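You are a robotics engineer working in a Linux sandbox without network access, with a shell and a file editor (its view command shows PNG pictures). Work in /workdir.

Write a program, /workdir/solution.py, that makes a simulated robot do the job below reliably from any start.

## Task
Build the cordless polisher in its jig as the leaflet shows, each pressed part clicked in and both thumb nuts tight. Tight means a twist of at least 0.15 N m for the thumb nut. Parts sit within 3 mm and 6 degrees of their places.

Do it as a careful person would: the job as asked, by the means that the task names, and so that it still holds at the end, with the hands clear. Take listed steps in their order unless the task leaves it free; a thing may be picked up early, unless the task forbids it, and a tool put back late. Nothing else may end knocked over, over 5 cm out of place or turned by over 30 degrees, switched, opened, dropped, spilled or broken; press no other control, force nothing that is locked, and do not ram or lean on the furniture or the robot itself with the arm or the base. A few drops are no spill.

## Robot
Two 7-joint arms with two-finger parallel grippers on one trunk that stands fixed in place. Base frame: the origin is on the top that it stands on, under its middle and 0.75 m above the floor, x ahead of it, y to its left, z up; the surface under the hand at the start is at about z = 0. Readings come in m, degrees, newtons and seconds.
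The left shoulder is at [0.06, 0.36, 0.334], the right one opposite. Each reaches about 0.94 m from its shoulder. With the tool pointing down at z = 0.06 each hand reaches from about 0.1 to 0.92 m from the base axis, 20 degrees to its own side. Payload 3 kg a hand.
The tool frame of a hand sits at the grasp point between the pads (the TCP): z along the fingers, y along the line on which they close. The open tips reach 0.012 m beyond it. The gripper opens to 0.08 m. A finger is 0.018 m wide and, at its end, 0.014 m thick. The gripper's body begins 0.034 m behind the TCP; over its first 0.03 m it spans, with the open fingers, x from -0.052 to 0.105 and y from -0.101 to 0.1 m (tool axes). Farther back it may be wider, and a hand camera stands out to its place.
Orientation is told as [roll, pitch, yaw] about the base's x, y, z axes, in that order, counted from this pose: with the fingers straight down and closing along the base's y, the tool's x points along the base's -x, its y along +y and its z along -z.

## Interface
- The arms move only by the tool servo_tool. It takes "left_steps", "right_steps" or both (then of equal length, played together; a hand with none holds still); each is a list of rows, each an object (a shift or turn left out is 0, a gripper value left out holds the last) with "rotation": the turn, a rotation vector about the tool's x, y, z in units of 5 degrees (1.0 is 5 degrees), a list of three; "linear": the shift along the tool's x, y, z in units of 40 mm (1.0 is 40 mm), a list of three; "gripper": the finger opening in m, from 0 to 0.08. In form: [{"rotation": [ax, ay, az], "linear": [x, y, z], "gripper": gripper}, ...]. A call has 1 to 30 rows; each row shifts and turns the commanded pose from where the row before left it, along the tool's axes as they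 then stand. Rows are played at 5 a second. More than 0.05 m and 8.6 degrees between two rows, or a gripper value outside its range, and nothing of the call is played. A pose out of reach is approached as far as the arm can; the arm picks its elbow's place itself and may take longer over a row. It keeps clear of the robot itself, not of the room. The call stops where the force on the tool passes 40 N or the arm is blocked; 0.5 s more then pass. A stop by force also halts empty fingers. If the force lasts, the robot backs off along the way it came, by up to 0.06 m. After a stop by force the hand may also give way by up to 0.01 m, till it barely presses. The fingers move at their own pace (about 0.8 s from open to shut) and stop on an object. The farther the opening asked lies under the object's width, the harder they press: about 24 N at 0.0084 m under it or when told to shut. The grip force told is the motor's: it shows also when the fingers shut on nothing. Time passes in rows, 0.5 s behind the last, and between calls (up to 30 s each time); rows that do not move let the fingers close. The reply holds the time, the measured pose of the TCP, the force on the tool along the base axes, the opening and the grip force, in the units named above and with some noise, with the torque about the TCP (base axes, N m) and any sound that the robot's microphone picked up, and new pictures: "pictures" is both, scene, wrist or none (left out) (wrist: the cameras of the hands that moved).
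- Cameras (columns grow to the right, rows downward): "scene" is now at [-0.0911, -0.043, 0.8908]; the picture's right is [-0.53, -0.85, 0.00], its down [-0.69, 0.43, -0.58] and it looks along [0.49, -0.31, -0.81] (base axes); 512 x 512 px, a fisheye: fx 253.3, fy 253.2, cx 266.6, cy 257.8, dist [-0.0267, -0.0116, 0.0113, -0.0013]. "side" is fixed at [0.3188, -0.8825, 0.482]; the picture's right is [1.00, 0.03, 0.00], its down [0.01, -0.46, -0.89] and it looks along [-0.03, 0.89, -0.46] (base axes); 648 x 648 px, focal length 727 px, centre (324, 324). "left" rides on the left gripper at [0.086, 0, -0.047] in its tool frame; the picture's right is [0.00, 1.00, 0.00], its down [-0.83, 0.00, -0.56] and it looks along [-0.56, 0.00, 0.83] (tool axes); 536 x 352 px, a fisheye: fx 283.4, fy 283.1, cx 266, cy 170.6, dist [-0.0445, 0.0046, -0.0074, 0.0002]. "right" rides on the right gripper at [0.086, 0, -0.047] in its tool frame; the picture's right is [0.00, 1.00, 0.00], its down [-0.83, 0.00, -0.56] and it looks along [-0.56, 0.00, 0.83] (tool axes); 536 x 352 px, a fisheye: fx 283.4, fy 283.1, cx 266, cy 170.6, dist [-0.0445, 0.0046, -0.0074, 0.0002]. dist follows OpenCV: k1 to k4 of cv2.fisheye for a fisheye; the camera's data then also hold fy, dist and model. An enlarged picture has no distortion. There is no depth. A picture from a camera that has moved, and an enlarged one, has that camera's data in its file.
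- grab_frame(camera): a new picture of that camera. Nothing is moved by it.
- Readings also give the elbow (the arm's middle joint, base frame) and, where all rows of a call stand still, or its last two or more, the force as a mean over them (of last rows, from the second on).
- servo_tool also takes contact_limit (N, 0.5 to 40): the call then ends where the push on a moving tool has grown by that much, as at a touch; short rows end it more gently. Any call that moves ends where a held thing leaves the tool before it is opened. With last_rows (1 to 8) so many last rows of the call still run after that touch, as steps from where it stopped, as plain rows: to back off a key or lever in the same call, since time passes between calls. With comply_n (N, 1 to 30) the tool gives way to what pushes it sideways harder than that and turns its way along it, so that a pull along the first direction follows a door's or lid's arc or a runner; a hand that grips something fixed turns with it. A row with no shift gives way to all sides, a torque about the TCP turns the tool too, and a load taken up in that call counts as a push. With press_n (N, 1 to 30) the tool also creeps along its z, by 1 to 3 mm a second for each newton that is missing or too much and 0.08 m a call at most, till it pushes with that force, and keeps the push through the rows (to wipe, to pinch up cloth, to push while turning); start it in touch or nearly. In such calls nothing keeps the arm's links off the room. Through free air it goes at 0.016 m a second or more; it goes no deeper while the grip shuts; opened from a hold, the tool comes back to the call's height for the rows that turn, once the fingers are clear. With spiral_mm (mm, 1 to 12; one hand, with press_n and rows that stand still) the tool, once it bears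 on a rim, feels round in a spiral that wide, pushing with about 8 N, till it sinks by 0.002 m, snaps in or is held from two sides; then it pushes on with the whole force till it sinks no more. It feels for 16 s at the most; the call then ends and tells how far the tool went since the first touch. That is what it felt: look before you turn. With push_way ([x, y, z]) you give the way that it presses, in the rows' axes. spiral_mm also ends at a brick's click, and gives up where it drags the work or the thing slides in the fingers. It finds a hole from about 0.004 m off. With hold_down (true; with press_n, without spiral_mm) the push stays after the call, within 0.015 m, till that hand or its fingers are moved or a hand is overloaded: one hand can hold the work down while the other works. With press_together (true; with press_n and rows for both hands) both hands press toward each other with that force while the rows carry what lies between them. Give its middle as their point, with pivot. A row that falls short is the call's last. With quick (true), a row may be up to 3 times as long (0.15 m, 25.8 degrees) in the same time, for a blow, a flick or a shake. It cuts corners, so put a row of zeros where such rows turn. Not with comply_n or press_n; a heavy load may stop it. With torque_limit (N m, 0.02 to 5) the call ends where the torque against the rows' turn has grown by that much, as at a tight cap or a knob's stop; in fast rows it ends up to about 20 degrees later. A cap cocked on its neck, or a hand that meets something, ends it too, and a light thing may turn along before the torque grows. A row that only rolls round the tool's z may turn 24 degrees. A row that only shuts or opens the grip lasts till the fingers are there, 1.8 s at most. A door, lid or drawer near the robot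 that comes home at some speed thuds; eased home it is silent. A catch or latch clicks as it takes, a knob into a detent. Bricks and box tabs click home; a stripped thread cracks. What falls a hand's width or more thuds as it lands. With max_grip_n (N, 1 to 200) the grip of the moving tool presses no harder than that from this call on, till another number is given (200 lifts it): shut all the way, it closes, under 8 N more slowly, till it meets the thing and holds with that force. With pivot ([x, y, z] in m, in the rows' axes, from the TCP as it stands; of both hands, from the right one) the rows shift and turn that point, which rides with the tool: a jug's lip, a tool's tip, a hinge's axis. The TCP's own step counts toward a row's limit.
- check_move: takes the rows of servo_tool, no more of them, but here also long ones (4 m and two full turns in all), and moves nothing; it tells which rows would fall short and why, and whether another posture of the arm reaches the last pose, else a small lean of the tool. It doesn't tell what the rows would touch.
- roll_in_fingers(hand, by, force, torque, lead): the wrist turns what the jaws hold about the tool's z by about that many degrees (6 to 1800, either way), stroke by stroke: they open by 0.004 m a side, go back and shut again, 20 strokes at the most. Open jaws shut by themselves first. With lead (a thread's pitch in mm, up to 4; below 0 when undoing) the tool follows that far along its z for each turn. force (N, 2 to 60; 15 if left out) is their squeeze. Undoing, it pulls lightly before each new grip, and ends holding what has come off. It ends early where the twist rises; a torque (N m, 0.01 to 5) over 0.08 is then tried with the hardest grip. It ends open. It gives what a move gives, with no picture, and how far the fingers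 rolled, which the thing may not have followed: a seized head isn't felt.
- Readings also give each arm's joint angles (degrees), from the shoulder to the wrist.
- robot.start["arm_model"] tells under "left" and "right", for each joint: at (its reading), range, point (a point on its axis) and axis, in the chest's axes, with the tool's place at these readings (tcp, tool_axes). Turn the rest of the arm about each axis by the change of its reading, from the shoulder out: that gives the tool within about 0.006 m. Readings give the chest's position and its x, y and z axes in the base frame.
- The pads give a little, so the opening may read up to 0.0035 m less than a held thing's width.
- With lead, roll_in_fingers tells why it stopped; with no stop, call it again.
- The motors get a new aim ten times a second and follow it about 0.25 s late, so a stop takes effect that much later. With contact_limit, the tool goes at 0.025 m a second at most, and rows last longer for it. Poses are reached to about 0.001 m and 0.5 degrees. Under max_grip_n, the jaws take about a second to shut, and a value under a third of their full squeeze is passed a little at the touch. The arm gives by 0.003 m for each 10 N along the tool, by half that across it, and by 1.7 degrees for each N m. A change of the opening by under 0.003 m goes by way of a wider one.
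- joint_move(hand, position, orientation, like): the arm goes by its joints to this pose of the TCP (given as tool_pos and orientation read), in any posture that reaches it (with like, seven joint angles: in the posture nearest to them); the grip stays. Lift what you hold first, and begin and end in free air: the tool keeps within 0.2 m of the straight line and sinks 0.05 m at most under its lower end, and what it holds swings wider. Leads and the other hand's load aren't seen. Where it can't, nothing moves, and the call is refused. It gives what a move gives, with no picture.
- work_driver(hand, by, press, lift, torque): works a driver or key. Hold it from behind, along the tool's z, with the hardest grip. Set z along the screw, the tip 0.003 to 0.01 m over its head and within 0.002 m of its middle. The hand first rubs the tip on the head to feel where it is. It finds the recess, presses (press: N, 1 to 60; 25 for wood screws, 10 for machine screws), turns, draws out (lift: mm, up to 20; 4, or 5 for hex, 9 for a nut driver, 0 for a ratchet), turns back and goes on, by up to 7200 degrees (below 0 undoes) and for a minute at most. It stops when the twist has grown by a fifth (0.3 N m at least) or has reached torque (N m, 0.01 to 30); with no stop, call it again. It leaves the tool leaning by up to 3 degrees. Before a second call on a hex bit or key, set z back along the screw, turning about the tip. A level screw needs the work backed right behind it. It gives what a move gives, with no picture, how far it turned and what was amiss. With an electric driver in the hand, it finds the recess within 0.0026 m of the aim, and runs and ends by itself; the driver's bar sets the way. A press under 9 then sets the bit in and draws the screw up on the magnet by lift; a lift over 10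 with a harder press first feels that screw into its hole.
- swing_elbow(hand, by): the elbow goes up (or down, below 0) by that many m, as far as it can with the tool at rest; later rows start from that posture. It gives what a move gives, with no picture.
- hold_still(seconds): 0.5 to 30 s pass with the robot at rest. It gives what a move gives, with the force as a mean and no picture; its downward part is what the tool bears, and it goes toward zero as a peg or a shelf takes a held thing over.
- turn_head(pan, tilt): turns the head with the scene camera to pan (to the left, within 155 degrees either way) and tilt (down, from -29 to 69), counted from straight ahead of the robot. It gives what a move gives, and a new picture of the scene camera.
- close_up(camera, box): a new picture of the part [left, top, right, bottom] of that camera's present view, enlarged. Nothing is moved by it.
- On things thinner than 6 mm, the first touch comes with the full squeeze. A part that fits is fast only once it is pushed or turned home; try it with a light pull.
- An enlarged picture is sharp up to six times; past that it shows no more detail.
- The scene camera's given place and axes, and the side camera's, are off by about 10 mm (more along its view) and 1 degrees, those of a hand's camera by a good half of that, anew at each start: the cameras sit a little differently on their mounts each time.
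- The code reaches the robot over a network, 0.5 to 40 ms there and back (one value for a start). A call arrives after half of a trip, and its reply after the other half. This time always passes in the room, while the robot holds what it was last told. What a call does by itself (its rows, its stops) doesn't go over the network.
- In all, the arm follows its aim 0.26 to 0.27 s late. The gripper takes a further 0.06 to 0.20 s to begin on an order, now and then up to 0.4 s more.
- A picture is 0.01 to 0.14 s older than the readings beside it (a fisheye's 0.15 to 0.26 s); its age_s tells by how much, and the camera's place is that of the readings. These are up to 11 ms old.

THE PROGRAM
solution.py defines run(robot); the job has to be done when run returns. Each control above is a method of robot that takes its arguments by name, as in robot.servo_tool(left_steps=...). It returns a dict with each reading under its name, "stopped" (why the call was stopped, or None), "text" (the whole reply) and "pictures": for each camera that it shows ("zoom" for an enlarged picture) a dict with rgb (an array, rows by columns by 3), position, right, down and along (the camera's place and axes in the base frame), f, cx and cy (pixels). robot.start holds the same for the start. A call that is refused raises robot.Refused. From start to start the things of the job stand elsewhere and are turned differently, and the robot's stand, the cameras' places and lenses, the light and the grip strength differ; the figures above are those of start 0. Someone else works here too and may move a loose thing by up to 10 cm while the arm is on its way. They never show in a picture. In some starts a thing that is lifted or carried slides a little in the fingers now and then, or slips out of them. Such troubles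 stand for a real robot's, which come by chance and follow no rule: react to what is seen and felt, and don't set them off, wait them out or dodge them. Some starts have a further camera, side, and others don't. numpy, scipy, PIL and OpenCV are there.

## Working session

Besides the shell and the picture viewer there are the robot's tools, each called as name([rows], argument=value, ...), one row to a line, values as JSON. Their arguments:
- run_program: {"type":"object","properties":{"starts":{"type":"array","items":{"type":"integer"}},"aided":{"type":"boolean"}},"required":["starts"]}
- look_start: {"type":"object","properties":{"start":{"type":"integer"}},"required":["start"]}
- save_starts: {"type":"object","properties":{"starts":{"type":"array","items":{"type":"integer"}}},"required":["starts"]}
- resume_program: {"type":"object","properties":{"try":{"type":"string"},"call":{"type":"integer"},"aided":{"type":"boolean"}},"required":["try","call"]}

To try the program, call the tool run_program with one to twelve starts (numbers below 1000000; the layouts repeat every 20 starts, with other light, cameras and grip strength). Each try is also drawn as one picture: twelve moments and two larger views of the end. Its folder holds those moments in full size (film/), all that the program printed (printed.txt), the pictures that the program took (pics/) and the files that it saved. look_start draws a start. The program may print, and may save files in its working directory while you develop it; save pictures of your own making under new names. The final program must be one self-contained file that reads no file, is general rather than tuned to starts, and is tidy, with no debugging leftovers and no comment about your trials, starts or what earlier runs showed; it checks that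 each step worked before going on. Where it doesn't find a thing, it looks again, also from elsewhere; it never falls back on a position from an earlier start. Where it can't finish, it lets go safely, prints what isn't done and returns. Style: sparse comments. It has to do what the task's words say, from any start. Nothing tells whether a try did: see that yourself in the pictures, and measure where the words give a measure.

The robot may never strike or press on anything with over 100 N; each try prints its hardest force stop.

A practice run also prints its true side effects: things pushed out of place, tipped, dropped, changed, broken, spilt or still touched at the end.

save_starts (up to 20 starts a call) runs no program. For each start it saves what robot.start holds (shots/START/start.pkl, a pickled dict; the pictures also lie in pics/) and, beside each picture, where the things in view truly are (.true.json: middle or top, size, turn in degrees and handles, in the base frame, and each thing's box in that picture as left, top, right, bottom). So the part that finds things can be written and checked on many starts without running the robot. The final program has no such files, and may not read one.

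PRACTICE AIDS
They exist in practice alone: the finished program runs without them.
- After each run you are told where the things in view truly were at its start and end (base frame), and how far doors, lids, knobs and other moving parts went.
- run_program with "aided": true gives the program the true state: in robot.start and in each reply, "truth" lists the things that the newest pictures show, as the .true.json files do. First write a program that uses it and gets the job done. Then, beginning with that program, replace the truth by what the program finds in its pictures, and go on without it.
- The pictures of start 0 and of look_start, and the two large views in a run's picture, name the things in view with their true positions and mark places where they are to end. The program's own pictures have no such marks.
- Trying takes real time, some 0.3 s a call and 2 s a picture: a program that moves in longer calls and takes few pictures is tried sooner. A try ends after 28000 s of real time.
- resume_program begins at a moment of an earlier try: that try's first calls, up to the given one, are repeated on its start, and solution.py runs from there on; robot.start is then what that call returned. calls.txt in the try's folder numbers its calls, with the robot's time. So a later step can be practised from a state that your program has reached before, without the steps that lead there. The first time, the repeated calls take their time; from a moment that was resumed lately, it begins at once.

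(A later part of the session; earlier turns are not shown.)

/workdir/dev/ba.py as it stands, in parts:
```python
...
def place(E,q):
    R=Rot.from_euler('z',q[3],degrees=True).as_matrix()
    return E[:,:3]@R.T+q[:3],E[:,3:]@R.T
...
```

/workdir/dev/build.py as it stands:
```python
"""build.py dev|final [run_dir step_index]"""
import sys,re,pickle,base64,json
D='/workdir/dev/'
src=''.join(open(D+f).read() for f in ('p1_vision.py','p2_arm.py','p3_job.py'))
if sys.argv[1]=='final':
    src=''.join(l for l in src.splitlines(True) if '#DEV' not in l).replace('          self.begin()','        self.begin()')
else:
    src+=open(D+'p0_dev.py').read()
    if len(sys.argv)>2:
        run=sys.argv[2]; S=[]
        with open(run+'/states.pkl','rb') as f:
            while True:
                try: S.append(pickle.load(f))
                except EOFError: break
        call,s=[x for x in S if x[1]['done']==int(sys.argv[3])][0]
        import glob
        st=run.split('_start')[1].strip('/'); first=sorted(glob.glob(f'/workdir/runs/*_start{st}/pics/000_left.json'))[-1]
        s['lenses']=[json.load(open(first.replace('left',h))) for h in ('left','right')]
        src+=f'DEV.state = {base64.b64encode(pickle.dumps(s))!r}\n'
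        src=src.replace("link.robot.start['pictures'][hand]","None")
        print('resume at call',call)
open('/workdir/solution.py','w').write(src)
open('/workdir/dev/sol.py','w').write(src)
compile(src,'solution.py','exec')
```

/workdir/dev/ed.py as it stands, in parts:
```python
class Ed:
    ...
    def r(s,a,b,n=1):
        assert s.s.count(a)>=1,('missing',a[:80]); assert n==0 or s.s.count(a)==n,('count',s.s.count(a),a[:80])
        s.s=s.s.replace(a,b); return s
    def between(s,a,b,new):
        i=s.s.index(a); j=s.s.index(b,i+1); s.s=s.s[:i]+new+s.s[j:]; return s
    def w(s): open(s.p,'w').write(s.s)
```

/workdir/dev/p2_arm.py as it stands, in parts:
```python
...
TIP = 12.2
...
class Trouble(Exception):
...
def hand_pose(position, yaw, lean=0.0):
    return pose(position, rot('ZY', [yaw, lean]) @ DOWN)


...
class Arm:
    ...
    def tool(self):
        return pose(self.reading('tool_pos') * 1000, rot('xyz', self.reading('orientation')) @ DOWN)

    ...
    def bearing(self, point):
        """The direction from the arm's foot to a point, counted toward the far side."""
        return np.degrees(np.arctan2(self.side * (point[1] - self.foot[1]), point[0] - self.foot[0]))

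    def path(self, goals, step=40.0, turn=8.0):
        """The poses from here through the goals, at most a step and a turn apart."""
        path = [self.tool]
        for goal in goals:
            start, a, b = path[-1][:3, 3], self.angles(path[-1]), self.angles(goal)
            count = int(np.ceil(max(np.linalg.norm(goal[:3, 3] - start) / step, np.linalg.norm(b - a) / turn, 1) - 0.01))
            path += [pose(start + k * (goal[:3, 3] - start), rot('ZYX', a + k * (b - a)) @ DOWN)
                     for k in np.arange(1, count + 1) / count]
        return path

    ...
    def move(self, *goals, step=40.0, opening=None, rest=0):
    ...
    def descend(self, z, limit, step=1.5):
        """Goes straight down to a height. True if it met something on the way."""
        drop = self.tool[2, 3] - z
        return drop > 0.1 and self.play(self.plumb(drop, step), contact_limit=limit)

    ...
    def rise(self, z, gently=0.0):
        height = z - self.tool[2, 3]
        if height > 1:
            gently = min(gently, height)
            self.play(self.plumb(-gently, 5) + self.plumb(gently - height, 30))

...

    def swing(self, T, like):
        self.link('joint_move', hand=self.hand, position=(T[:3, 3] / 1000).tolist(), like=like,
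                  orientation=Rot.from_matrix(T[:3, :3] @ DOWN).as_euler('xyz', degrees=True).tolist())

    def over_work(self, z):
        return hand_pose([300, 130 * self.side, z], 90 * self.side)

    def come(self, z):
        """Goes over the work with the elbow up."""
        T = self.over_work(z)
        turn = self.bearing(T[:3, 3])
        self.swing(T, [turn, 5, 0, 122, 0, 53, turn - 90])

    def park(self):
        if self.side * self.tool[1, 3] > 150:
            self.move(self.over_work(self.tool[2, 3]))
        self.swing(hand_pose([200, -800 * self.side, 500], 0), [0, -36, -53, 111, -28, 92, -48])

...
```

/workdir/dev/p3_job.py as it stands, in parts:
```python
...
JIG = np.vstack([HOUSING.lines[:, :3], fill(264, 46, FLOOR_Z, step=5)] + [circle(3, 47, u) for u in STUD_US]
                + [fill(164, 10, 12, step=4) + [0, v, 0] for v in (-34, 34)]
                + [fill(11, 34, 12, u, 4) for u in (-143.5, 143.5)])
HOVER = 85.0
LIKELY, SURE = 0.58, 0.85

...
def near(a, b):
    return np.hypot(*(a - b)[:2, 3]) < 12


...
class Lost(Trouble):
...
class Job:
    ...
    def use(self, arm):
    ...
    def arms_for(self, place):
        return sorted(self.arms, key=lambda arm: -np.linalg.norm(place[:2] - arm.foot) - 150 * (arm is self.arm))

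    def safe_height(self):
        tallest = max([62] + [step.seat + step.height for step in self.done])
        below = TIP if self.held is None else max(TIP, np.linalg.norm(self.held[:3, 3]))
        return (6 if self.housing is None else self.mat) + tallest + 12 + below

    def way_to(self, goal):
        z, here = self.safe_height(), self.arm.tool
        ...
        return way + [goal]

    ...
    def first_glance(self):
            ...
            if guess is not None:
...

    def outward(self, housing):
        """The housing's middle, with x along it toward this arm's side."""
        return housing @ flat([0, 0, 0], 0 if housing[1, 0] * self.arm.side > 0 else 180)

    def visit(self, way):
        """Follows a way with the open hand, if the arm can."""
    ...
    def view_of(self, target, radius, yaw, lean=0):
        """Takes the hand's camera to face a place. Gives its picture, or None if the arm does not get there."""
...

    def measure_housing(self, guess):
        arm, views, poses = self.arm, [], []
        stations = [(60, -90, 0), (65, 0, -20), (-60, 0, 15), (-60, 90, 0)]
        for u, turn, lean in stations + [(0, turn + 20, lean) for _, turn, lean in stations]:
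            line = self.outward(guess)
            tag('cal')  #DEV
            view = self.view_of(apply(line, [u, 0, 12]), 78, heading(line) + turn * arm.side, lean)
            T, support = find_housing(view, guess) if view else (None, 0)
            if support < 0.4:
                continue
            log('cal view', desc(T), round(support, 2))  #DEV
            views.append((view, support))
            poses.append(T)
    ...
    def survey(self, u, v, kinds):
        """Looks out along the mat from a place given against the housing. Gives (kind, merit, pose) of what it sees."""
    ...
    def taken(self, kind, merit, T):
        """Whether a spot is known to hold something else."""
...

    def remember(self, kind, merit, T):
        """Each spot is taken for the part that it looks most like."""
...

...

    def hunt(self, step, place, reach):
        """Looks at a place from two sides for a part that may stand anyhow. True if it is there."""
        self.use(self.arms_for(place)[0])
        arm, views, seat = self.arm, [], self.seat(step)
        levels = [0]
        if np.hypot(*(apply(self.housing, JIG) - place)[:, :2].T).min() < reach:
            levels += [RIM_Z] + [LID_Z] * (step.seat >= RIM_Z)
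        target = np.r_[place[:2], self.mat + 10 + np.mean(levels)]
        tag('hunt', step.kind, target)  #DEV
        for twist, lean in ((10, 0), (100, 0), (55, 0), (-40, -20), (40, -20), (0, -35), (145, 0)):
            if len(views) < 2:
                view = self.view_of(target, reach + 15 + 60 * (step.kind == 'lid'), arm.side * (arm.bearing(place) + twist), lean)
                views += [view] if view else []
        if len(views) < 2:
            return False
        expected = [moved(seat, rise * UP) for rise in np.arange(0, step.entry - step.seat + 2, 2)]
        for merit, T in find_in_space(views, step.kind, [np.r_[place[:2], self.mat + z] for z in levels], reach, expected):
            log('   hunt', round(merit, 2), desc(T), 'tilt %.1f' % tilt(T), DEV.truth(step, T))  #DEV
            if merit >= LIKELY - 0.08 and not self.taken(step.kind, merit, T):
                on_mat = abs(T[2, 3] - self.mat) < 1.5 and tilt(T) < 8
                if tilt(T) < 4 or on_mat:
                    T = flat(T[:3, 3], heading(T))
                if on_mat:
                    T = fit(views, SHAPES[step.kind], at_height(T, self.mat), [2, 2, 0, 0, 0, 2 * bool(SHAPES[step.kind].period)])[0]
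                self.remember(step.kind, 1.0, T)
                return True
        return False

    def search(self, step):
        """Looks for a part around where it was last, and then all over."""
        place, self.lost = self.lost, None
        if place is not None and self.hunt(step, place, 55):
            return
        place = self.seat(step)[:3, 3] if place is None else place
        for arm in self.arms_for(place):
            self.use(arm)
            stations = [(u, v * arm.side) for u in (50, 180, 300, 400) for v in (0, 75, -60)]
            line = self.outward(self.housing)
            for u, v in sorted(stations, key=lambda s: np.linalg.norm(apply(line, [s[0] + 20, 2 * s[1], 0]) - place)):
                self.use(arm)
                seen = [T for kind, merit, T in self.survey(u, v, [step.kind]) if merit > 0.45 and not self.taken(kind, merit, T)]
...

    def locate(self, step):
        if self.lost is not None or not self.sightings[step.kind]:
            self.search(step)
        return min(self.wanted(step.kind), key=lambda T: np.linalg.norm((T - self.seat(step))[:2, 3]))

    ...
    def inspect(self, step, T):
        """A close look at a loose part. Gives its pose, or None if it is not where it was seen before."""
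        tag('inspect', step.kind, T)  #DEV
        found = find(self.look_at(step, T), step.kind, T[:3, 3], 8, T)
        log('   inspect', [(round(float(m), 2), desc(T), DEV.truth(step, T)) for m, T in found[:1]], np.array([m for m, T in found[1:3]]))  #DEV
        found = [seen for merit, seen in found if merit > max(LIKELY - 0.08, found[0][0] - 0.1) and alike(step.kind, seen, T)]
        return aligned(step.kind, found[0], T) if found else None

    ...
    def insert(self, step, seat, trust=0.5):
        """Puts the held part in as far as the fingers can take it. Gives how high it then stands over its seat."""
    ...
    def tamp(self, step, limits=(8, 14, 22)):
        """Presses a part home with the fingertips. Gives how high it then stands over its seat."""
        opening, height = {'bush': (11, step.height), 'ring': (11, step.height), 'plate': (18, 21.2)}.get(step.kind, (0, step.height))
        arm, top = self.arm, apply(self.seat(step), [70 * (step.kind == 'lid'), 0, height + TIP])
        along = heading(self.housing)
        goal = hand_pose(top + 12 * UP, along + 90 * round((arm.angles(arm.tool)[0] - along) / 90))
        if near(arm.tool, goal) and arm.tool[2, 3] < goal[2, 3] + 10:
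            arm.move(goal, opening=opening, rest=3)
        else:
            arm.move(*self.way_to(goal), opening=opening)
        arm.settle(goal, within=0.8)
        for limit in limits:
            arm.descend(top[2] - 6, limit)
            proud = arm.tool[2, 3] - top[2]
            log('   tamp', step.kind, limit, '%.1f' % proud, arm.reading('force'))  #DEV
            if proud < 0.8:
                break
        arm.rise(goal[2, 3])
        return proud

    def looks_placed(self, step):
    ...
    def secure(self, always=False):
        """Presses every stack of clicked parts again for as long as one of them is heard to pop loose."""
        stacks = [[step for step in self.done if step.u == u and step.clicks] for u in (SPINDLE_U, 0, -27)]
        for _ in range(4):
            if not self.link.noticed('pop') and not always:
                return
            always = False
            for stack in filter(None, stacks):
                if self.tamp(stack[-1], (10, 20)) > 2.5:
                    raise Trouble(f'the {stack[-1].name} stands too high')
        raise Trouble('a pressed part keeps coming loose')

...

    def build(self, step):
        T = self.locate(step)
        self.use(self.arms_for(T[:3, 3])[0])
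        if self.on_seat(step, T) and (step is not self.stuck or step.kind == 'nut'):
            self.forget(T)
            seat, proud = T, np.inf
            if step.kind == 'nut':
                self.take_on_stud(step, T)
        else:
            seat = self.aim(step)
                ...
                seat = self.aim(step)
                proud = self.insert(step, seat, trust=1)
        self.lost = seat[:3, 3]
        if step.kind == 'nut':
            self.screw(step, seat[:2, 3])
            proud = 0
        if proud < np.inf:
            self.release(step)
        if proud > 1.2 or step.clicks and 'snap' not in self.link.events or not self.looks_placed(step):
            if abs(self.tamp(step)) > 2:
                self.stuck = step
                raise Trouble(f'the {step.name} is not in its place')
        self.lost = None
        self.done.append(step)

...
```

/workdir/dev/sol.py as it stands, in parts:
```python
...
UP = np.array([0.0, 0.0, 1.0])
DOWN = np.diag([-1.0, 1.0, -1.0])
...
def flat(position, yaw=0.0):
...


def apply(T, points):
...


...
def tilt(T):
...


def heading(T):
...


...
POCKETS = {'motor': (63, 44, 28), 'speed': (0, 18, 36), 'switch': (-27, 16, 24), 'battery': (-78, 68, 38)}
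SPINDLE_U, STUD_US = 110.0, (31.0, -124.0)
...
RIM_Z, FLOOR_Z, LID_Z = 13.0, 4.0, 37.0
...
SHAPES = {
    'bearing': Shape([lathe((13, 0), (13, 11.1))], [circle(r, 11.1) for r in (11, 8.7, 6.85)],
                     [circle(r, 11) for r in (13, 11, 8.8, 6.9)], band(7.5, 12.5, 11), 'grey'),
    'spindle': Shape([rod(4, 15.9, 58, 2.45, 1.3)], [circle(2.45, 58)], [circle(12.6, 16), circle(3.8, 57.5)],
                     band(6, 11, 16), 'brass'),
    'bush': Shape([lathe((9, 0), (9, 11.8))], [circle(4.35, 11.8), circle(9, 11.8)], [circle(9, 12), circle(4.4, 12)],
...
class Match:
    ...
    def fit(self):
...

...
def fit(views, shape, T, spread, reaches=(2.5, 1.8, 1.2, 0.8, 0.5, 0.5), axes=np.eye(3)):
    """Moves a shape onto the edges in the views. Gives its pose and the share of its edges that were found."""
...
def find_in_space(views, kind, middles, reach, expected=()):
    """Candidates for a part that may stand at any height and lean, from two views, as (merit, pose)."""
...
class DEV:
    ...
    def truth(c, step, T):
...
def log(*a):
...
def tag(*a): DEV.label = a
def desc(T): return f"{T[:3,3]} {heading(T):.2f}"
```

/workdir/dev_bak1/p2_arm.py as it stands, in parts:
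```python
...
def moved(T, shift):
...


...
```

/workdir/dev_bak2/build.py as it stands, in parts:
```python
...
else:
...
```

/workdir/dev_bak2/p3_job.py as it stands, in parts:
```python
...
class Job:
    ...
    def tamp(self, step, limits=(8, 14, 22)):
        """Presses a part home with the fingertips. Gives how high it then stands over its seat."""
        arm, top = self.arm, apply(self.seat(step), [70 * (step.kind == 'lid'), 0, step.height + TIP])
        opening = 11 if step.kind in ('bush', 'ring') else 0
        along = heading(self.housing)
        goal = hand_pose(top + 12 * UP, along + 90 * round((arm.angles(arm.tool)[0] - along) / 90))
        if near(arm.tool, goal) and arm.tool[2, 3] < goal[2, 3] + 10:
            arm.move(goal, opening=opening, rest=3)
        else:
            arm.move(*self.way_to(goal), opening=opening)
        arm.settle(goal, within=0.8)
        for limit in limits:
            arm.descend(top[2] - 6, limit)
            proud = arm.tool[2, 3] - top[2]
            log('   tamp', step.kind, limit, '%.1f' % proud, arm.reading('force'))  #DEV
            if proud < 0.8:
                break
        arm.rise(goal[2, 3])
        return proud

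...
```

```bash
cd /workdir; grep -n -A70 "== speed wheel" runs/028_start27/log.txt | cut -c1-220; cat dev/ed.py dev/tv.py dev/stats.py
```

```text
233: 936 == speed wheel call 629
234- 937    pin 0.67 [ 1.21 -0.28] [272.61 -30.93]
235- 937    plan -195.0 0 0 30.0 tried 0 room 12.2
236- 942    inspect [(0.98, '[209.05  59.86   6.  ] 0.00', 'TRUE-off [-0.05  0.14  0.5 ] yaw -90.0 tilt 0')] [0.98 0.41]
237- 946    settle 3 [-0.   -0.57 -1.  ]
238- 948    grip [-0.85  1.14 -0.3 ] gap 0.0 33.9
239- 948 TROUBLE the fingers did not close on the speed wheel
240- 958    hunt 0.0 [274.01 -34.22  43.47] 89.84 tilt 0.0 TRUE-off [-66.01 186.22 -36.97] yaw -88.0 tilt 0
241- 958    hunt 0.0 [273.82 -33.86  43.69] 89.84 tilt 0.0 TRUE-off [-65.82 185.86 -37.19] yaw -88.0 tilt 0
242- 958    hunt 0.0 [261.99 111.08   1.51] 0.00 tilt 0.0 TRUE-off [-53.99  40.92   4.99] yaw -88.0 tilt 0
243- 958    hunt 0.0 [243.89  45.73  -4.78] 0.00 tilt 0.0 TRUE-off [-35.89 106.27  11.28] yaw -88.0 tilt 0
244- 958    hunt 0.0 [239.69  42.92   4.03] 0.00 tilt 0.0 TRUE-off [-31.69 109.08   2.47] yaw -88.0 tilt 0
245- 958    hunt 0.0 [244.14  50.91  -5.18] 0.00 tilt 0.0 TRUE-off [-36.14 101.09  11.68] yaw -88.0 tilt 0
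246- 958    hunt 0.0 [238.14  54.02   9.34] 0.00 tilt 0.0 TRUE-off [-30.14  97.98  -2.84] yaw -88.0 tilt 0
247- 958    hunt 0.0 [250.39 100.77  18.23] 0.00 tilt 0.0 TRUE-off [-42.39  51.23 -11.73] yaw -88.0 tilt 0
248- 958    hunt 0.0 [258.07 116.14  12.09] 0.00 tilt 0.0 TRUE-off [-50.07  35.86  -5.59] yaw -88.0 tilt 0
249- 958    hunt 0.0 [237.86  46.16   9.52] 0.00 tilt 0.0 TRUE-off [-29.86 105.84  -3.02] yaw -88.0 tilt 0
250- 973    hunt 0.57 [ 269.56 -152.9    51.  ] 2.69 tilt 35.1 TRUE-off [-64.07 306.83 -43.5 ] yaw -88.0 tilt 0
251- 982    pin 0.7 [ 0.91 -0.37] [272.31 -31.02]
252- 982    plan -45.0 0 0 30.9 tried 0 room 5.1
253- 989    settle 4 [ 0.05 -0.19  0.91]
254- 992    grip [ 0.61  0.1  -0.21] gap 17.9 44.1
255- 992 TROUBLE the speed wheel has to be set down and taken afresh
256- 992    plan -195.0 0 0 30.0 tried 0 room 12.2
257- 992    carry [82, 82, 82, 79, 70, 70, 76, 79, 79, 79, 79, 76, 70, 67, 67, 67, 64, 43, 41, 41]
258- 994    STOP servo_tool stopped in row 4 (left hand): the held thing left the tool; the commanded pose is now the measured one
259-1001    hunt 0.68 [ 271.47 -153.36   39.22] -0.09 tilt 5.5 TRUE-off [-63.27 305.85 -32.7 ] yaw -88.0 tilt 0
260-1001    hunt 0.67 [ 271.41 -152.71   39.36] -1.03 tilt 11.7 TRUE-off [-63.27 305.81 -32.75] yaw -88.0 tilt 0
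261-1001    hunt 0.63 [ 269.31 -153.07   37.28] 0.00 tilt 0.0 TRUE-off [-61.31 305.07 -30.78] yaw -88.0 tilt 0
262-1001    hunt 0.63 [ 271.11 -152.76   42.34] -0.64 tilt 21.8 TRUE-off [-64.65 303.42 -35.44] yaw -88.0 tilt 0
263-1001    hunt 0.58 [ 272.42 -155.52   38.94] -2.98 tilt 27.6 TRUE-off [-65.09 305.06 -31.81] yaw -88.0 tilt 0
264-1001    hunt 0.57 [ 279.34 -159.34   38.01] -1.36 tilt 28.3 TRUE-off [-68.91 310.37 -30.85] yaw -88.0 tilt 0
265-1001    hunt 0.53 [ 270.61 -159.58   39.22] 0.00 tilt 0.0 TRUE-off [-62.61 311.58 -32.72] yaw -88.0 tilt 0
266-1001    hunt 0.53 [ 267.95 -155.7    34.24] -1.55 tilt 38.3 TRUE-off [-63.35 307.5  -26.56] yaw -88.0 tilt 0
267-1010    pin 0.68 [0.31 0.93] [271.72 -29.71]
268-1019 TROUBLE no way was found to take the speed wheel
269-1034    hunt 0.67 [ 272.95 -152.06   47.78] 0.00 tilt 0.0 TRUE-off [-64.95 304.06 -41.28] yaw -88.0 tilt 0
270-1034    hunt 0.65 [ 270.56 -151.77   47.94] 1.56 tilt 23.3 TRUE-off [-63.96 305.43 -40.99] yaw -88.0 tilt 0
271-1034    hunt 0.65 [ 272.09 -154.33   44.75] -1.55 tilt 18.2 TRUE-off [-63.51 307.95 -37.98] yaw -88.0 tilt 0
272-1034    hunt 0.63 [ 271.82 -153.92   38.33] -0.21 tilt 13.4 TRUE-off [-62.96 306.85 -31.68] yaw -88.0 tilt 0
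273-1034    hunt 0.62 [ 276.5  -161.18   32.46] 0.08 tilt 32.0 TRUE-off [-65.91 311.84 -25.13] yaw -88.0 tilt 0
274-1042    pin 0.68 [0.16 0.83] [271.56 -29.82]
275-1051 TROUBLE no way was found to take the speed wheel
276-1053 Traceback (most recent call last):
277-  File "solution.py", line 1457, in run
278-    job.run()
279-    ~~~~~~~^^
280-  File "solution.py", line 1436, in run
281-    self.build(step)
282-    ~~~~~~~~~~^^^^^^
283-  File "solution.py", line 1392, in build
284-    self.pick(step)
285-    ~~~~~~~~~^^^^^^
286-  File "solution.py", line 1157, in pick
287-    T, tool, lift = self.approach(step)
288-                    ~~~~~~~~~~~~~^^^^^^
289-  File "solution.py", line 1143, in approach
290-    raise Lost(f'no way was found to take the {step.name}')
291-<run_path>.Lost: no way was found to take the speed wheel
292-
class Ed:
    def __init__(s,f): s.p='/workdir/dev/'+f; s.s=open(s.p).read()
    def r(s,a,b,n=1):
        assert s.s.count(a)>=1,('missing',a[:80]); assert n==0 or s.s.count(a)==n,('count',s.s.count(a),a[:80])
        s.s=s.s.replace(a,b); return s
    def between(s,a,b,new):
        i=s.s.index(a); j=s.s.index(b,i+1); s.s=s.s[:i]+new+s.s[j:]; return s
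    def w(s): open(s.p,'w').write(s.s)
import sys,glob,pickle,time; sys.path.insert(0,'/workdir/dev')
from p1_vision import *
from mont import mont
np.set_printoptions(suppress=True,precision=2,linewidth=200)
def ld(f,mount=np.zeros(6),white=None):
    p=pickle.load(open(f,'rb')); t=p.get('tcp'); 
    if t is not None and abs(t).max()<5: t=t*1000
    v=View(p,t,mount,white); v.name=f.split('/')[-1][:-4]; return v
def desc(T): return f"{T[:3,3]} {heading(T):.2f}"
def draw(v,shape,T,im=None,crop=False):
    im=v.lens['rgb'][...,::-1].copy() if im is None else im
    m=Match(v,shape,T,.5); s=m.support(T); uv=v.project(apply(T,m.points)); k=1
    if crop and len(uv):
        c=(uv.min(0)+uv.max(0))/2; h=np.ptp(uv,axis=0).max()/2+12; k=268/h
        im=cv2.warpAffine(im,np.array([[k,0,268-k*c[0]],[0,k,268-k*c[1]]]),(536,536),flags=cv2.INTER_CUBIC); uv=(uv-c)*k+268
    for u,w in zip(uv,s): cv2.circle(im,(int(u[0]*16),int(u[1]*16)),24 if crop else 16,(0,255,0) if w>.5 else (255,0,255),-1,cv2.LINE_AA,4)
    return im
TRUE=dict(bearing=(307,155),spindle=(232,155),bush=(227,215),motor=(227,280),ring=(227,355),speed=(307,215),switch=(307,270),battery=(302,355),wheel=(209,60),button=(209,-120),nut=(227,-210),nut2=(227,-265),plate=(230,-345),pad=(230,-430),lid=(316,-327))
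def recs(run):
    out=[]
    with open(f'/workdir/runs/{run}/views.pkl','rb') as f:
        while True:
            try: out.append(pickle.load(f))
            except EOFError: break
    return out
def mk(r,mount=None,white=None):
    v=View(dict(r['lens'],rgb=cv2.imdecode(r['jpg'],1)),r['tcp'],r['mount'] if mount is None else mount,r['white'] if white is None else white); v.r=r; v.name=f"{r['call']} {r['tag'][0]}"; return v
def bgr(v): return v.lens['rgb'][...,::-1].copy()
def dataset(kinds=None):
    """kind -> [(view, true pose)] of loose parts"""
    C=pickle.load(open('/workdir/dev/cal3.pkl','rb')); C4=pickle.load(open('/workdir/dev/cal4.pkl','rb')); D={k:[] for k in SHAPES}
    for f in sorted(glob.glob('/workdir/runs/006_start0/[RL]_*_[ab].pkl')):
        h,n,ab=f.split('/')[-1][:-4].split('_'); k='lid' if n[:3]=='top' else n
        D[k].append((ld(f,C[h][0],C[h][2]),flat(np.r_[TRUE[k],6],90)))
    for s in (1,2,3,4):
        nuts=0
        for r in recs(f'021_start{s}'):
            if r['tag'][0]=='inspect' and (s,r['hand'])!=(4,'right'):
                k=r['tag'][1]; key=k
                if k=='nut': key='nut2' if nuts else 'nut'; nuts+=1
                D[k].append((mk(r,C4[s,r['hand']][0]),flat(np.r_[TRUE[key],6],90)))
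    return D
"""stats.py NNN ... : per-part statistics from the logs"""
import sys,glob,re,numpy as np,collections
np.set_printoptions(suppress=True,precision=2,linewidth=200)
D=collections.defaultdict(lambda:collections.defaultdict(list)); num=r'-?\d+\.?\d*'
vec=lambda s:[float(x) for x in re.findall(num,s)]
for n in sys.argv[1:]:
  for f in glob.glob(f'/workdir/runs/{n}_start*/log.txt'):
    part=None
    for l in open(f):
        m=re.match(r'\s*\d+ == (.*) call',l)
        if m: part=m[1]; continue
        w=l.split()
        if len(w)<3: continue
        t=re.search(r'TRUE-off \[(.*?)\]',l); t=vec(t[1]) if t else [np.nan]*3
        if w[1]=='inspect' and '(' in l: D[part]['inspect'].append([vec(l.split('inspect')[1])[0]]+t)
        if w[1]=='hold' and w[2]!='alt': D[part]['hold'].append(vec(l.split('hold')[1])[:4]+t)
        if w[1]=='placed': D[part]['placed'].append(vec(l.split('placed')[1])[:3])
        if w[1]=='pin': D[part]['pin'].append(vec(l.split('pin')[1])[:3])
        if w[1]=='entry': D[part]['entry'].append([float(w[2])>-1.5])
        if w[1]=='SPIRAL': D[part]['spiral'].append(vec(l.split('SPIRAL')[1])[:2])
for p,d in D.items():
    if not p: continue
    s=p[:12].ljust(13)
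    for k,v in d.items():
        v=np.array(v,float)
        if k=='entry': s+=f' miss {int(v.sum())}/{len(v)}'
        elif k=='spiral': s+=f' spiral {v.mean(0)}'
        else: s+=f' | {k} {v[:,0].min():.2f}/{v[:,0].mean():.2f} {np.nanmean(v[:,1:],0)}±{np.nanstd(v[:,1:],0).max():.1f}'
    print(s)
```

View /workdir/start0/pics/000_scene.png

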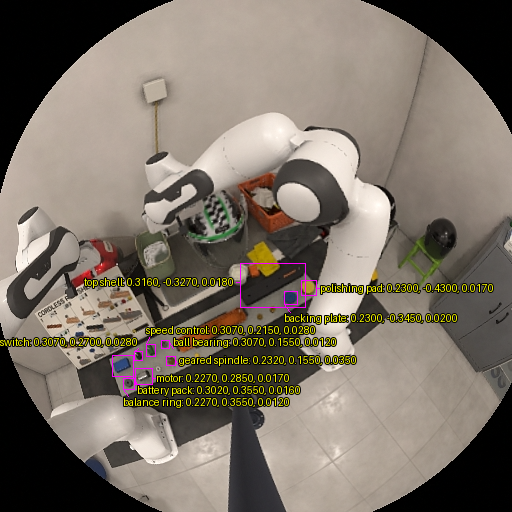

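```bash
cd /workdir; grep -h -B2 -A1 " floor " runs/02[2-8]_start*/log.txt | grep -E "floor|STOP" | cut -c1-250 | head -60; ls runs | tail -30; cat dev/exp.py
```

```text
  38    floor True 6.10 [-0.4  0.5  1. ]
  38    floor True 5.80 [-0.1 -0.5  0.8]
  38    floor True 6.10 [-1.3  0.2  1.2]
  38    floor True 6.00 [-0.7 -0.6  0.3]
  38    floor True 6.20 [-1.2  0.6  0. ]
  39    floor True 6.20 [-0.7  0.8  1.1]
  38    floor True 6.00 [0.3 0.5 0.8]
  38    floor True 6.40 [ 0.6  0.3 -0.6]
  37    floor True 6.10 [ 0.4 -1.2  0.6]
  37    floor True 6.10 [ 0.1  0.3 -0.5]
  38    floor True 5.90 [-1.   0.2  1.5]
  39    floor True 5.90 [-0.6  0.4 -0.2]
  38    floor True 6.20 [-1.3 -1.2  1.5]
  41    floor True 5.90 [-0.6  1.5 -0.2]
  38    floor True 6.20 [ 0.3 -0.2  0.2]
  40    floor True 6.00 [0.1 0.8 0.4]
  38    floor True 6.10 [0.4 0.1 1. ]
  39    floor True 6.30 [0.3 0.6 0.1]
  40    floor True 6.20 [-0.8  0.6  0.2]
  37    floor True 6.10 [-0.9 -0.1  0.2]
  38    floor False 6.50 [0.3 0.6 1. ]
  40    floor True 6.20 [-0.4  0.1  0.9]
  37    floor True 6.00 [-0.5 -0.6  0.3]
  38    floor True 5.90 [ 0.  -0.7  1.1]
  39    floor True 6.00 [-0.1  0.   0.8]
  38    floor True 6.10 [-0.7  1.   0.8]
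  38    floor True 6.20 [0.1 0.2 0.8]
  37    floor True 6.00 [-0.2  0.8 -0.2]
  38    floor True 6.00 [-0.9 -0.5 -0.2]
  37    floor True 5.90 [ 0.3  0.1 -0.8]
  39    STOP servo_tool stopped in row 12 (left hand): the force on the tool passed its limit at 40 N (the readings are from after the stop); the commanded pose is now the measured one
  39    floor True 5.90 [-0.6  2.5  2.6]
  38    floor True 6.00 [0.7 0.4 1. ]
022_start8
022_start9
023_start12
024_start13
024_start14
025_start15
025_start16
025_start17
025_start18
025_start19
025_start20
025_start21
025_start22
025_start23
025_start24
025_start25
026_start18
027_start18
028_start15
028_start19
028_start27
028_start28
028_start29
028_start30
028_start31
028_start32
028_start33
028_start34
028_start35
028_start36
"""exp.py file : dev build with run() replaced by the file's"""
import sys,subprocess
subprocess.run([sys.executable,'/workdir/dev/build.py','dev']+sys.argv[2:])
s=open('/workdir/solution.py').read()+open(sys.argv[1]).read()
compile(s,'x','exec'); open('/workdir/solution.py','w').write(s)
```

```bash
cd /workdir; for f in runs/02[2-8]_start*/log.txt; do grep -m1 "CAL" $f; done | cut -c1-150; grep -h "tamp" runs/025_start*/log.txt | awk '{print $3,$4,$5}' | sort | awk '{k=$1" "$2; a[k]=a[k]" "$3} END{for(k in a) print k,a[k]}' | sort
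```

```text
  29 CAL left [-3.74 -8.12  9.2  -0.19 -0.2   0.  ] [271.66 -30.19   5.23] 90.39 [0.9  0.77 0.82 0.9 ]
  29 CAL left [ 2.88 -2.4  -6.06  0.07  0.39 -0.47] [271.68 -30.4    6.42] 90.05 [0.89 0.81 0.84 0.81]
  30 CAL left [ 0.15  0.65  4.2  -0.22 -0.63  0.36] [271.76 -29.88   6.01] 89.93 [0.89 0.72 0.8  0.9 ]
  29 CAL left [-2.89  2.49  6.93  0.38 -0.21 -0.14] [271.61 -30.08   6.2 ] 89.87 [0.85 0.78 0.8  0.89]
  29 CAL left [-7.73 -3.4   2.56  0.43 -0.27  0.22] [272.1  -30.12   4.46] 90.18 [0.94 0.7  0.9  0.95]
  29 CAL left [ -0.89  -1.1  -12.47   0.01  -0.12  -0.07] [271.79 -30.06   6.23] 89.97 [0.93 0.8  0.91 0.95]
  29 CAL left [-3.6  -2.06  2.99  0.06 -0.35 -0.37] [271.79 -29.84   5.17] 90.03 [0.93 0.74 0.83 0.96]
  28 CAL left [ -4.81   0.38 -15.44   0.13  -0.26  -0.07] [271.68 -30.18   6.74] 89.99 [0.82 0.72 0.9  0.7 ]
  29 CAL left [ 2.7   2.65  6.58  0.63 -0.41  0.14] [272.11 -29.91   5.21] 89.85 [0.89 0.74 0.86 0.91]
  29 CAL left [-0.58 -8.63 11.27  0.46  0.38 -0.16] [271.7  -30.14   5.91] 89.94 [0.83 0.75 0.87 0.89]
  30 CAL left [-0.07 -5.67  2.21  0.06 -0.22  0.22] [271.79 -29.99   5.52] 89.89 [0.88 0.74 0.82 0.92]
  30 CAL left [ 0.82  4.83  9.3  -0.21  0.56  0.2 ] [271.81 -29.99   5.18] 90.06 [0.89 0.75 0.83 0.93]
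  28 CAL left [-1.66 -0.08  7.67  0.51  0.21  0.57] [271.67 -30.11   5.87] 89.84 [0.84 0.74 0.87 0.9 ]
  32 CAL left [ 4.57  1.76  3.12  0.5  -0.86  0.18] [271.98 -30.2    5.89] 90.05 [0.88 0.72 0.9  0.93]
  29 CAL left [ 0.01 -0.09 -2.39  0.37 -0.02  0.05] [271.74 -30.09   5.73] 90.00 [0.89 0.73 0.88 0.92]
  31 CAL left [ 4.78 -2.26 -9.71 -0.05  0.73  0.18] [271.71 -29.94   5.56] 89.98 [0.94 0.78 0.85 0.83]
  30 CAL left [-5.41 -0.41 15.06 -0.26 -0.51  0.12] [271.7  -30.03   5.79] 89.89 [0.83 0.77 0.85 0.89]
  30 CAL left [ 1.3  -1.02  6.4  -0.41 -0.2   0.39] [271.96 -29.97   6.31] 89.88 [0.88 0.77 0.89 0.94]
  31 CAL left [ 1.4  -1.98  6.68  0.06 -0.25 -0.12] [271.83 -30.09   6.14] 89.97 [0.93 0.73 0.86 0.94]
  29 CAL left [ 2.16 -1.95  7.33 -0.54 -0.19  0.14] [272.05 -29.97   5.66] 89.90 [0.96 0.76 0.81 0.93]
  29 CAL left [-2.48  3.13 -5.87  0.74  0.13 -0.56] [271.78 -30.33   6.51] 90.05 [0.95 0.78 0.81 0.85]
  31 CAL left [ 4.57  1.92  2.72  0.48 -0.88  0.14] [272.   -29.89   6.39] 90.06 [0.9  0.82 0.81 0.95]
  29 CAL left [ 0.3  -0.44 14.03 -0.66  0.01  0.19] [272.07 -29.98   5.81] 90.08 [0.92 0.85 0.8  0.94]
  29 CAL left [ 2.96  2.   -0.85  0.22 -0.3   0.27] [271.97 -30.07   5.85] 89.84 [0.91 0.75 0.83 0.91]
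  30 CAL left [ 4.66 -1.01  0.46  0.76  0.53 -0.06] [271.76 -29.97   5.82] 90.09 [0.89 0.86 0.85 0.88]
  29 CAL left [ 1.36 -1.84 19.77 -0.02  0.05 -0.31] [271.85 -29.84   5.37] 89.95 [0.92 0.86 0.83 0.92]
  29 CAL left [-5.64 -2.49  9.83 -0.15 -0.08  0.49] [271.88 -29.92   5.49] 89.93 [0.87 0.84 0.84 0.93]
  28 CAL left [ 3.26  0.45 -7.21 -0.27 -0.27  0.25] [272.   -30.05   5.76] 90.03 [0.9  0.75 0.8  0.89]
  28 CAL left [ 0.52  2.44  2.52 -0.56  0.21 -0.02] [272.07 -29.96   6.23] 90.11 [0.88 0.83 0.82 0.88]
  28 CAL left [-1.09  2.64 -9.42 -0.33  0.16  0.27] [271.97 -30.08   6.16] 89.95 [0.94 0.8  0.86 0.93]
  30 CAL left [ 0.45 -4.58  2.79 -0.57  0.27  0.23] [271.76 -29.97   6.62] 90.06 [0.93 0.78 0.8  0.92]
  29 CAL left [-2.56  2.51 -5.81  0.11  0.47 -0.49] [271.93 -29.96   5.87] 90.06 [0.84 0.76 0.8  0.9 ]
battery 8  0.1 0.2
bearing 8  -0.1 -0.1 -0.2 -0.2 -0.3 -0.4 -0.5 0.0 0.0 0.0
button 10  -0.0 -0.0 -0.0 -0.0 -0.0 -0.0 -0.1 -0.1 -0.1 -0.1 -0.1 -0.2 -0.2 -0.2 -0.2 -0.2 -0.2 -0.3 -0.3 -0.3 -0.3 -0.3 -0.3 -0.3 -0.3 -0.3 -0.3 -0.3 -0.4 -0.4 -0.4 -0.4 -0.5 -0.6 -0.6
motor 8  -0.1 -0.1 0.0 0.1 0.1 0.1 0.3 0.3 0.3
pad 10  -0.0 -0.1 -0.1 -0.3 0.0 0.1 0.1 0.3 0.4
plate 10  -0.1 -0.2 0.1 0.1 0.3 0.4 0.4 0.5 0.5
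plate 8  0.2
speed 10  0.1 0.1 0.1 0.1 0.2 0.2 0.2 0.3 0.3 0.3 0.4 0.4
spindle 10  -0.0 -0.0 -0.0 -0.0 -0.1 -0.1 -0.1 -0.1 -0.2 -0.2 -0.3 -0.3 0.0 0.0 0.0 0.0 0.0 0.1 0.1 0.1 0.1 0.2 0.2 0.3 0.4
switch 10  0.1 0.1 0.2
switch 8  0.2
wheel 10  -0.0 -0.1 -0.1 -0.1 -0.1 -0.1 -0.1 -0.1 -0.1 -0.2 -0.2 -0.2 0.0 0.1 0.1 0.1 0.1 0.1 0.1 0.1 0.1 0.1 0.1 0.1 0.2 0.3
```

```bash
cd /workdir; cp -r dev dev_bak3; cat > /tmp/e1.py <<'EOF'
import sys; sys.path.insert(0,'/workdir/dev')
from ed import Ed
Ed('p2_arm.py').between("    def swing(self, T, like):","    def over_work",'''    def swing(self, T, like):
        orientation = Rot.from_matrix(T[:3, :3] @ DOWN).as_euler('xyz', degrees=True).tolist()
        for tries_left in (2, 1, 0):
            try:
                return self.link('joint_move', hand=self.hand, position=(T[:3, 3] / 1000).tolist(),
                                 orientation=orientation, like=like)
            except Trouble as trouble:
                log('TROUBLE swing', trouble)  #DEV
                if not tries_left:
                    raise

''').w()
e=Ed('p3_job.py')
e.r("LIKELY, SURE = 0.58, 0.85","POSSIBLE, LIKELY, CLEAR, SURE = 0.5, 0.58, 0.72, 0.85  # merits of a sighting")
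e.between("    def hunt(self, step, place, reach):","    def locate(self, step):",'''    def hunt(self, step, place, reach):
        """Looks at a place from two sides for a part that may stand anyhow. Gives the best (merit, pose)."""
        self.use(self.arms_for(place)[0])
        arm, views, seat, shape = self.arm, [], self.seat(step), SHAPES[step.kind]
        levels = [0]
        if np.hypot(*(apply(self.housing, JIG) - place)[:, :2].T).min() < reach:
            levels += [RIM_Z] + [LID_Z] * (step.seat >= RIM_Z)
        target, radius = np.r_[place[:2], self.mat + 10 + np.mean(levels)], reach + 15 + 60 * (step.kind == 'lid')
        tag('hunt', step.kind, target)  #DEV
        for twist, lean in ((10, 0), (100, 0), (55, 0), (-40, -20), (40, -20), (0, -35), (145, 0)):
            if len(views) < 2:
                view = self.view_of(target, radius, arm.side * (arm.bearing(place) + twist), lean)
                views += [view] if view else []
        if len(views) < 2:
            return 0.0, None
        expected = [moved(seat, rise * UP) for rise in np.arange(0, step.entry - step.seat + 2, 2)]
        found = find_in_space(views, step.kind, [np.r_[place[:2], self.mat + z] for z in levels], reach, expected)
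        built = [self.seat(other) for other in self.done if other.u != step.u and other.kind != 'lid']
        for merit, T in found[:3]: log('   hunt', round(merit, 2), desc(T), 'tilt %.1f' % tilt(T), DEV.truth(step, T))  #DEV
        merit, T = max([(0.0, seat)] + [(merit - 0.25 * any(near(T, other) for other in built), T) for merit, T in found
                                        if not self.taken(step.kind, merit, T)], key=lambda f: f[0])
        if abs(T[2, 3] - self.mat) < 1.5 and tilt(T) < 8:
            T = flat(np.r_[T[:2, 3], self.mat], heading(T))
            T, _ = fit(views, shape, T, [2, 2, 0, 0, 0, 2 * bool(shape.period)])
        return merit, T if tilt(T) > 4 else flat(T[:3, 3], heading(T))

    def leads(self, step, place):
        """Places worth a close look, with their reach: where a part was last, what surveys show, the housing."""
        yield place, 55
        tried, stations = [], list(product(self.arms, (-30, 70, 180, 300, 400), (0, 75, -60)))

        def remoteness(station):
            arm, u, v = station
            line = self.housing @ flat([0, 0, 0], 0 if self.housing[1, 0] * arm.side > 0 else 180)
            middle = apply(line, [u + 50, 2 * v * arm.side, 0])
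            return np.linalg.norm(middle - place) + 100 * (arm is not self.arm)
        while stations:
            arm, u, v = stations.pop(stations.index(min(stations, key=remoteness)))
            self.use(arm)
            for kind, merit, T in self.survey(u, v * arm.side, [step.kind])[:2]:
                if merit > 0.45 and not self.taken(kind, merit, T) and not any(near(T, other) for other in tried):
                    tried.append(T)
                    yield T[:3, 3], 20
        for u in (-95, 0, 95):
            yield apply(self.housing, [u, 0, 0]), 55

    def search(self, step):
        place, self.lost = self.seat(step)[:3, 3] if self.lost is None else self.lost, None
        best = 0.0, None
        for lead in self.leads(step, place):
            best = max(best, self.hunt(step, *lead), key=lambda found: found[0])
            if best[0] > CLEAR:
                break
        if best[0] < POSSIBLE:
            raise Lost(f'the {step.name} was not found')
        self.remember(step.kind, 1.0, best[1])

''')
e.r("merit > max(LIKELY - 0.08, found[0][0] - 0.1)","merit > max(POSSIBLE, found[0][0] - 0.1)")
e.r('''    def outward(self, housing):
        """The housing's middle, with x along it toward this arm's side."""
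        return housing @ flat([0, 0, 0], 0 if housing[1, 0] * self.arm.side > 0 else 180)

''','')
e.r('''            line = self.housing @ flat([0, 0, 0], 0 if self.housing[1, 0] * arm.side > 0 else 180)
            middle = apply(line, [u + 50, 2 * v * arm.side, 0])
''','''            middle = apply(arm.outward(self.housing), [u + 50, 2 * v * arm.side, 0])
''')
e.r("self.outward(","self.arm.outward(",0)
e.r('''        opening, height = {'bush': (11, step.height), 'ring': (11, step.height), 'plate': (18, 21.2)}.get(step.kind, (0, step.height))
        arm, top = self.arm, apply(self.seat(step), [70 * (step.kind == 'lid'), 0, height + TIP])
''','''        opening = 11 if step.kind in ('bush', 'ring') else 0
        arm, top = self.arm, apply(self.seat(step), [70 * (step.kind == 'lid'), 0, step.height + TIP])
''')
e.r('''                if self.tamp(stack[-1], (10, 20)) > 2.5:''','''                if stack[-1].kind != 'plate' and self.tamp(stack[-1], (10, 20)) > 2.5:''')
e.r('''        if proud > 1.2 or step.clicks and 'snap' not in self.link.events or not self.looks_placed(step):
            if abs(self.tamp(step)) > 2:
                self.stuck = step
                raise Trouble(f'the {step.name} is not in its place')
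''','''        if not self.is_home(step, proud):
            self.stuck = step
            raise Trouble(f'the {step.name} is not in its place')
''')
e.r('''    def build(self, step):
''','''    def is_home(self, step, proud):
        """Whether a part that was let go at this height over its seat is home. In doubt it is pressed and felt."""
        clicked = not step.clicks or 'snap' in self.link.events
        if step.kind == 'plate':  # bare fingertips can jam it; it gets its last push through the pad
            return clicked and proud < 2.5 and (self.looks_placed(step) or self.setbacks > 0)
        return clicked and proud < 1.2 and self.looks_placed(step) or abs(self.tamp(step)) < 2

    def build(self, step):
''')
e.w()
Ed('p2_arm.py').r('''    def path(self, goals,''','''    def outward(self, housing):
        """The housing's middle, with x along it toward the side on which this arm works."""
        return housing @ flat([0, 0, 0], 0 if housing[1, 0] * self.side > 0 else 180)

    def path(self, goals,''').w()
EOF
python /tmp/e1.py && cat > /tmp/x.py <<'EOF'

def run(robot):
    job = Job(robot)
    for arm in job.arms: arm.rise(420)
    job.arms[1].park()
    guess = job.first_glance()
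    job.use(job.arms[0]); job.measure_housing(guess)
    arm = job.arm; H = job.housing; rng = np.random.default_rng(int(abs(H[0,3])*1000))
    for name, p in (('floor', [POCKETS['battery'][0], 0, FLOOR_Z]), ('stud', [STUD_US[0], 0, 47]), ('mat', [0, -58 * np.sign(H[1,0]), 0])):
        top = apply(H, p) + TIP * UP
        goal = hand_pose(top + 8 * UP, heading(arm.outward(H)))
        arm.move(*job.way_to(goal), step=25, opening=0)
        out = []
        for i in range(60):
            arm.move(hand_pose(top + np.r_[rng.uniform(-1, 1, 2), 5 + rng.uniform(0, 1)], heading(arm.outward(H)) + rng.uniform(-2, 2)))
            t = arm.descend(top[2] - 4, 4, 1)
            s = job.link.reply['stopped'] or ''
            out.append(arm.tool[2, 3] - top[2])
            if 'passed its limit' in s: log('SPIKE', name, s[:120])
        log('TOUCH', name, '%.2f %.2f' % (np.mean(out) + H[2,3], np.std(out)))
        arm.rise(job.safe_height())
EOF
python dev/exp.py /tmp/x.py
```

```text
(no output)
```

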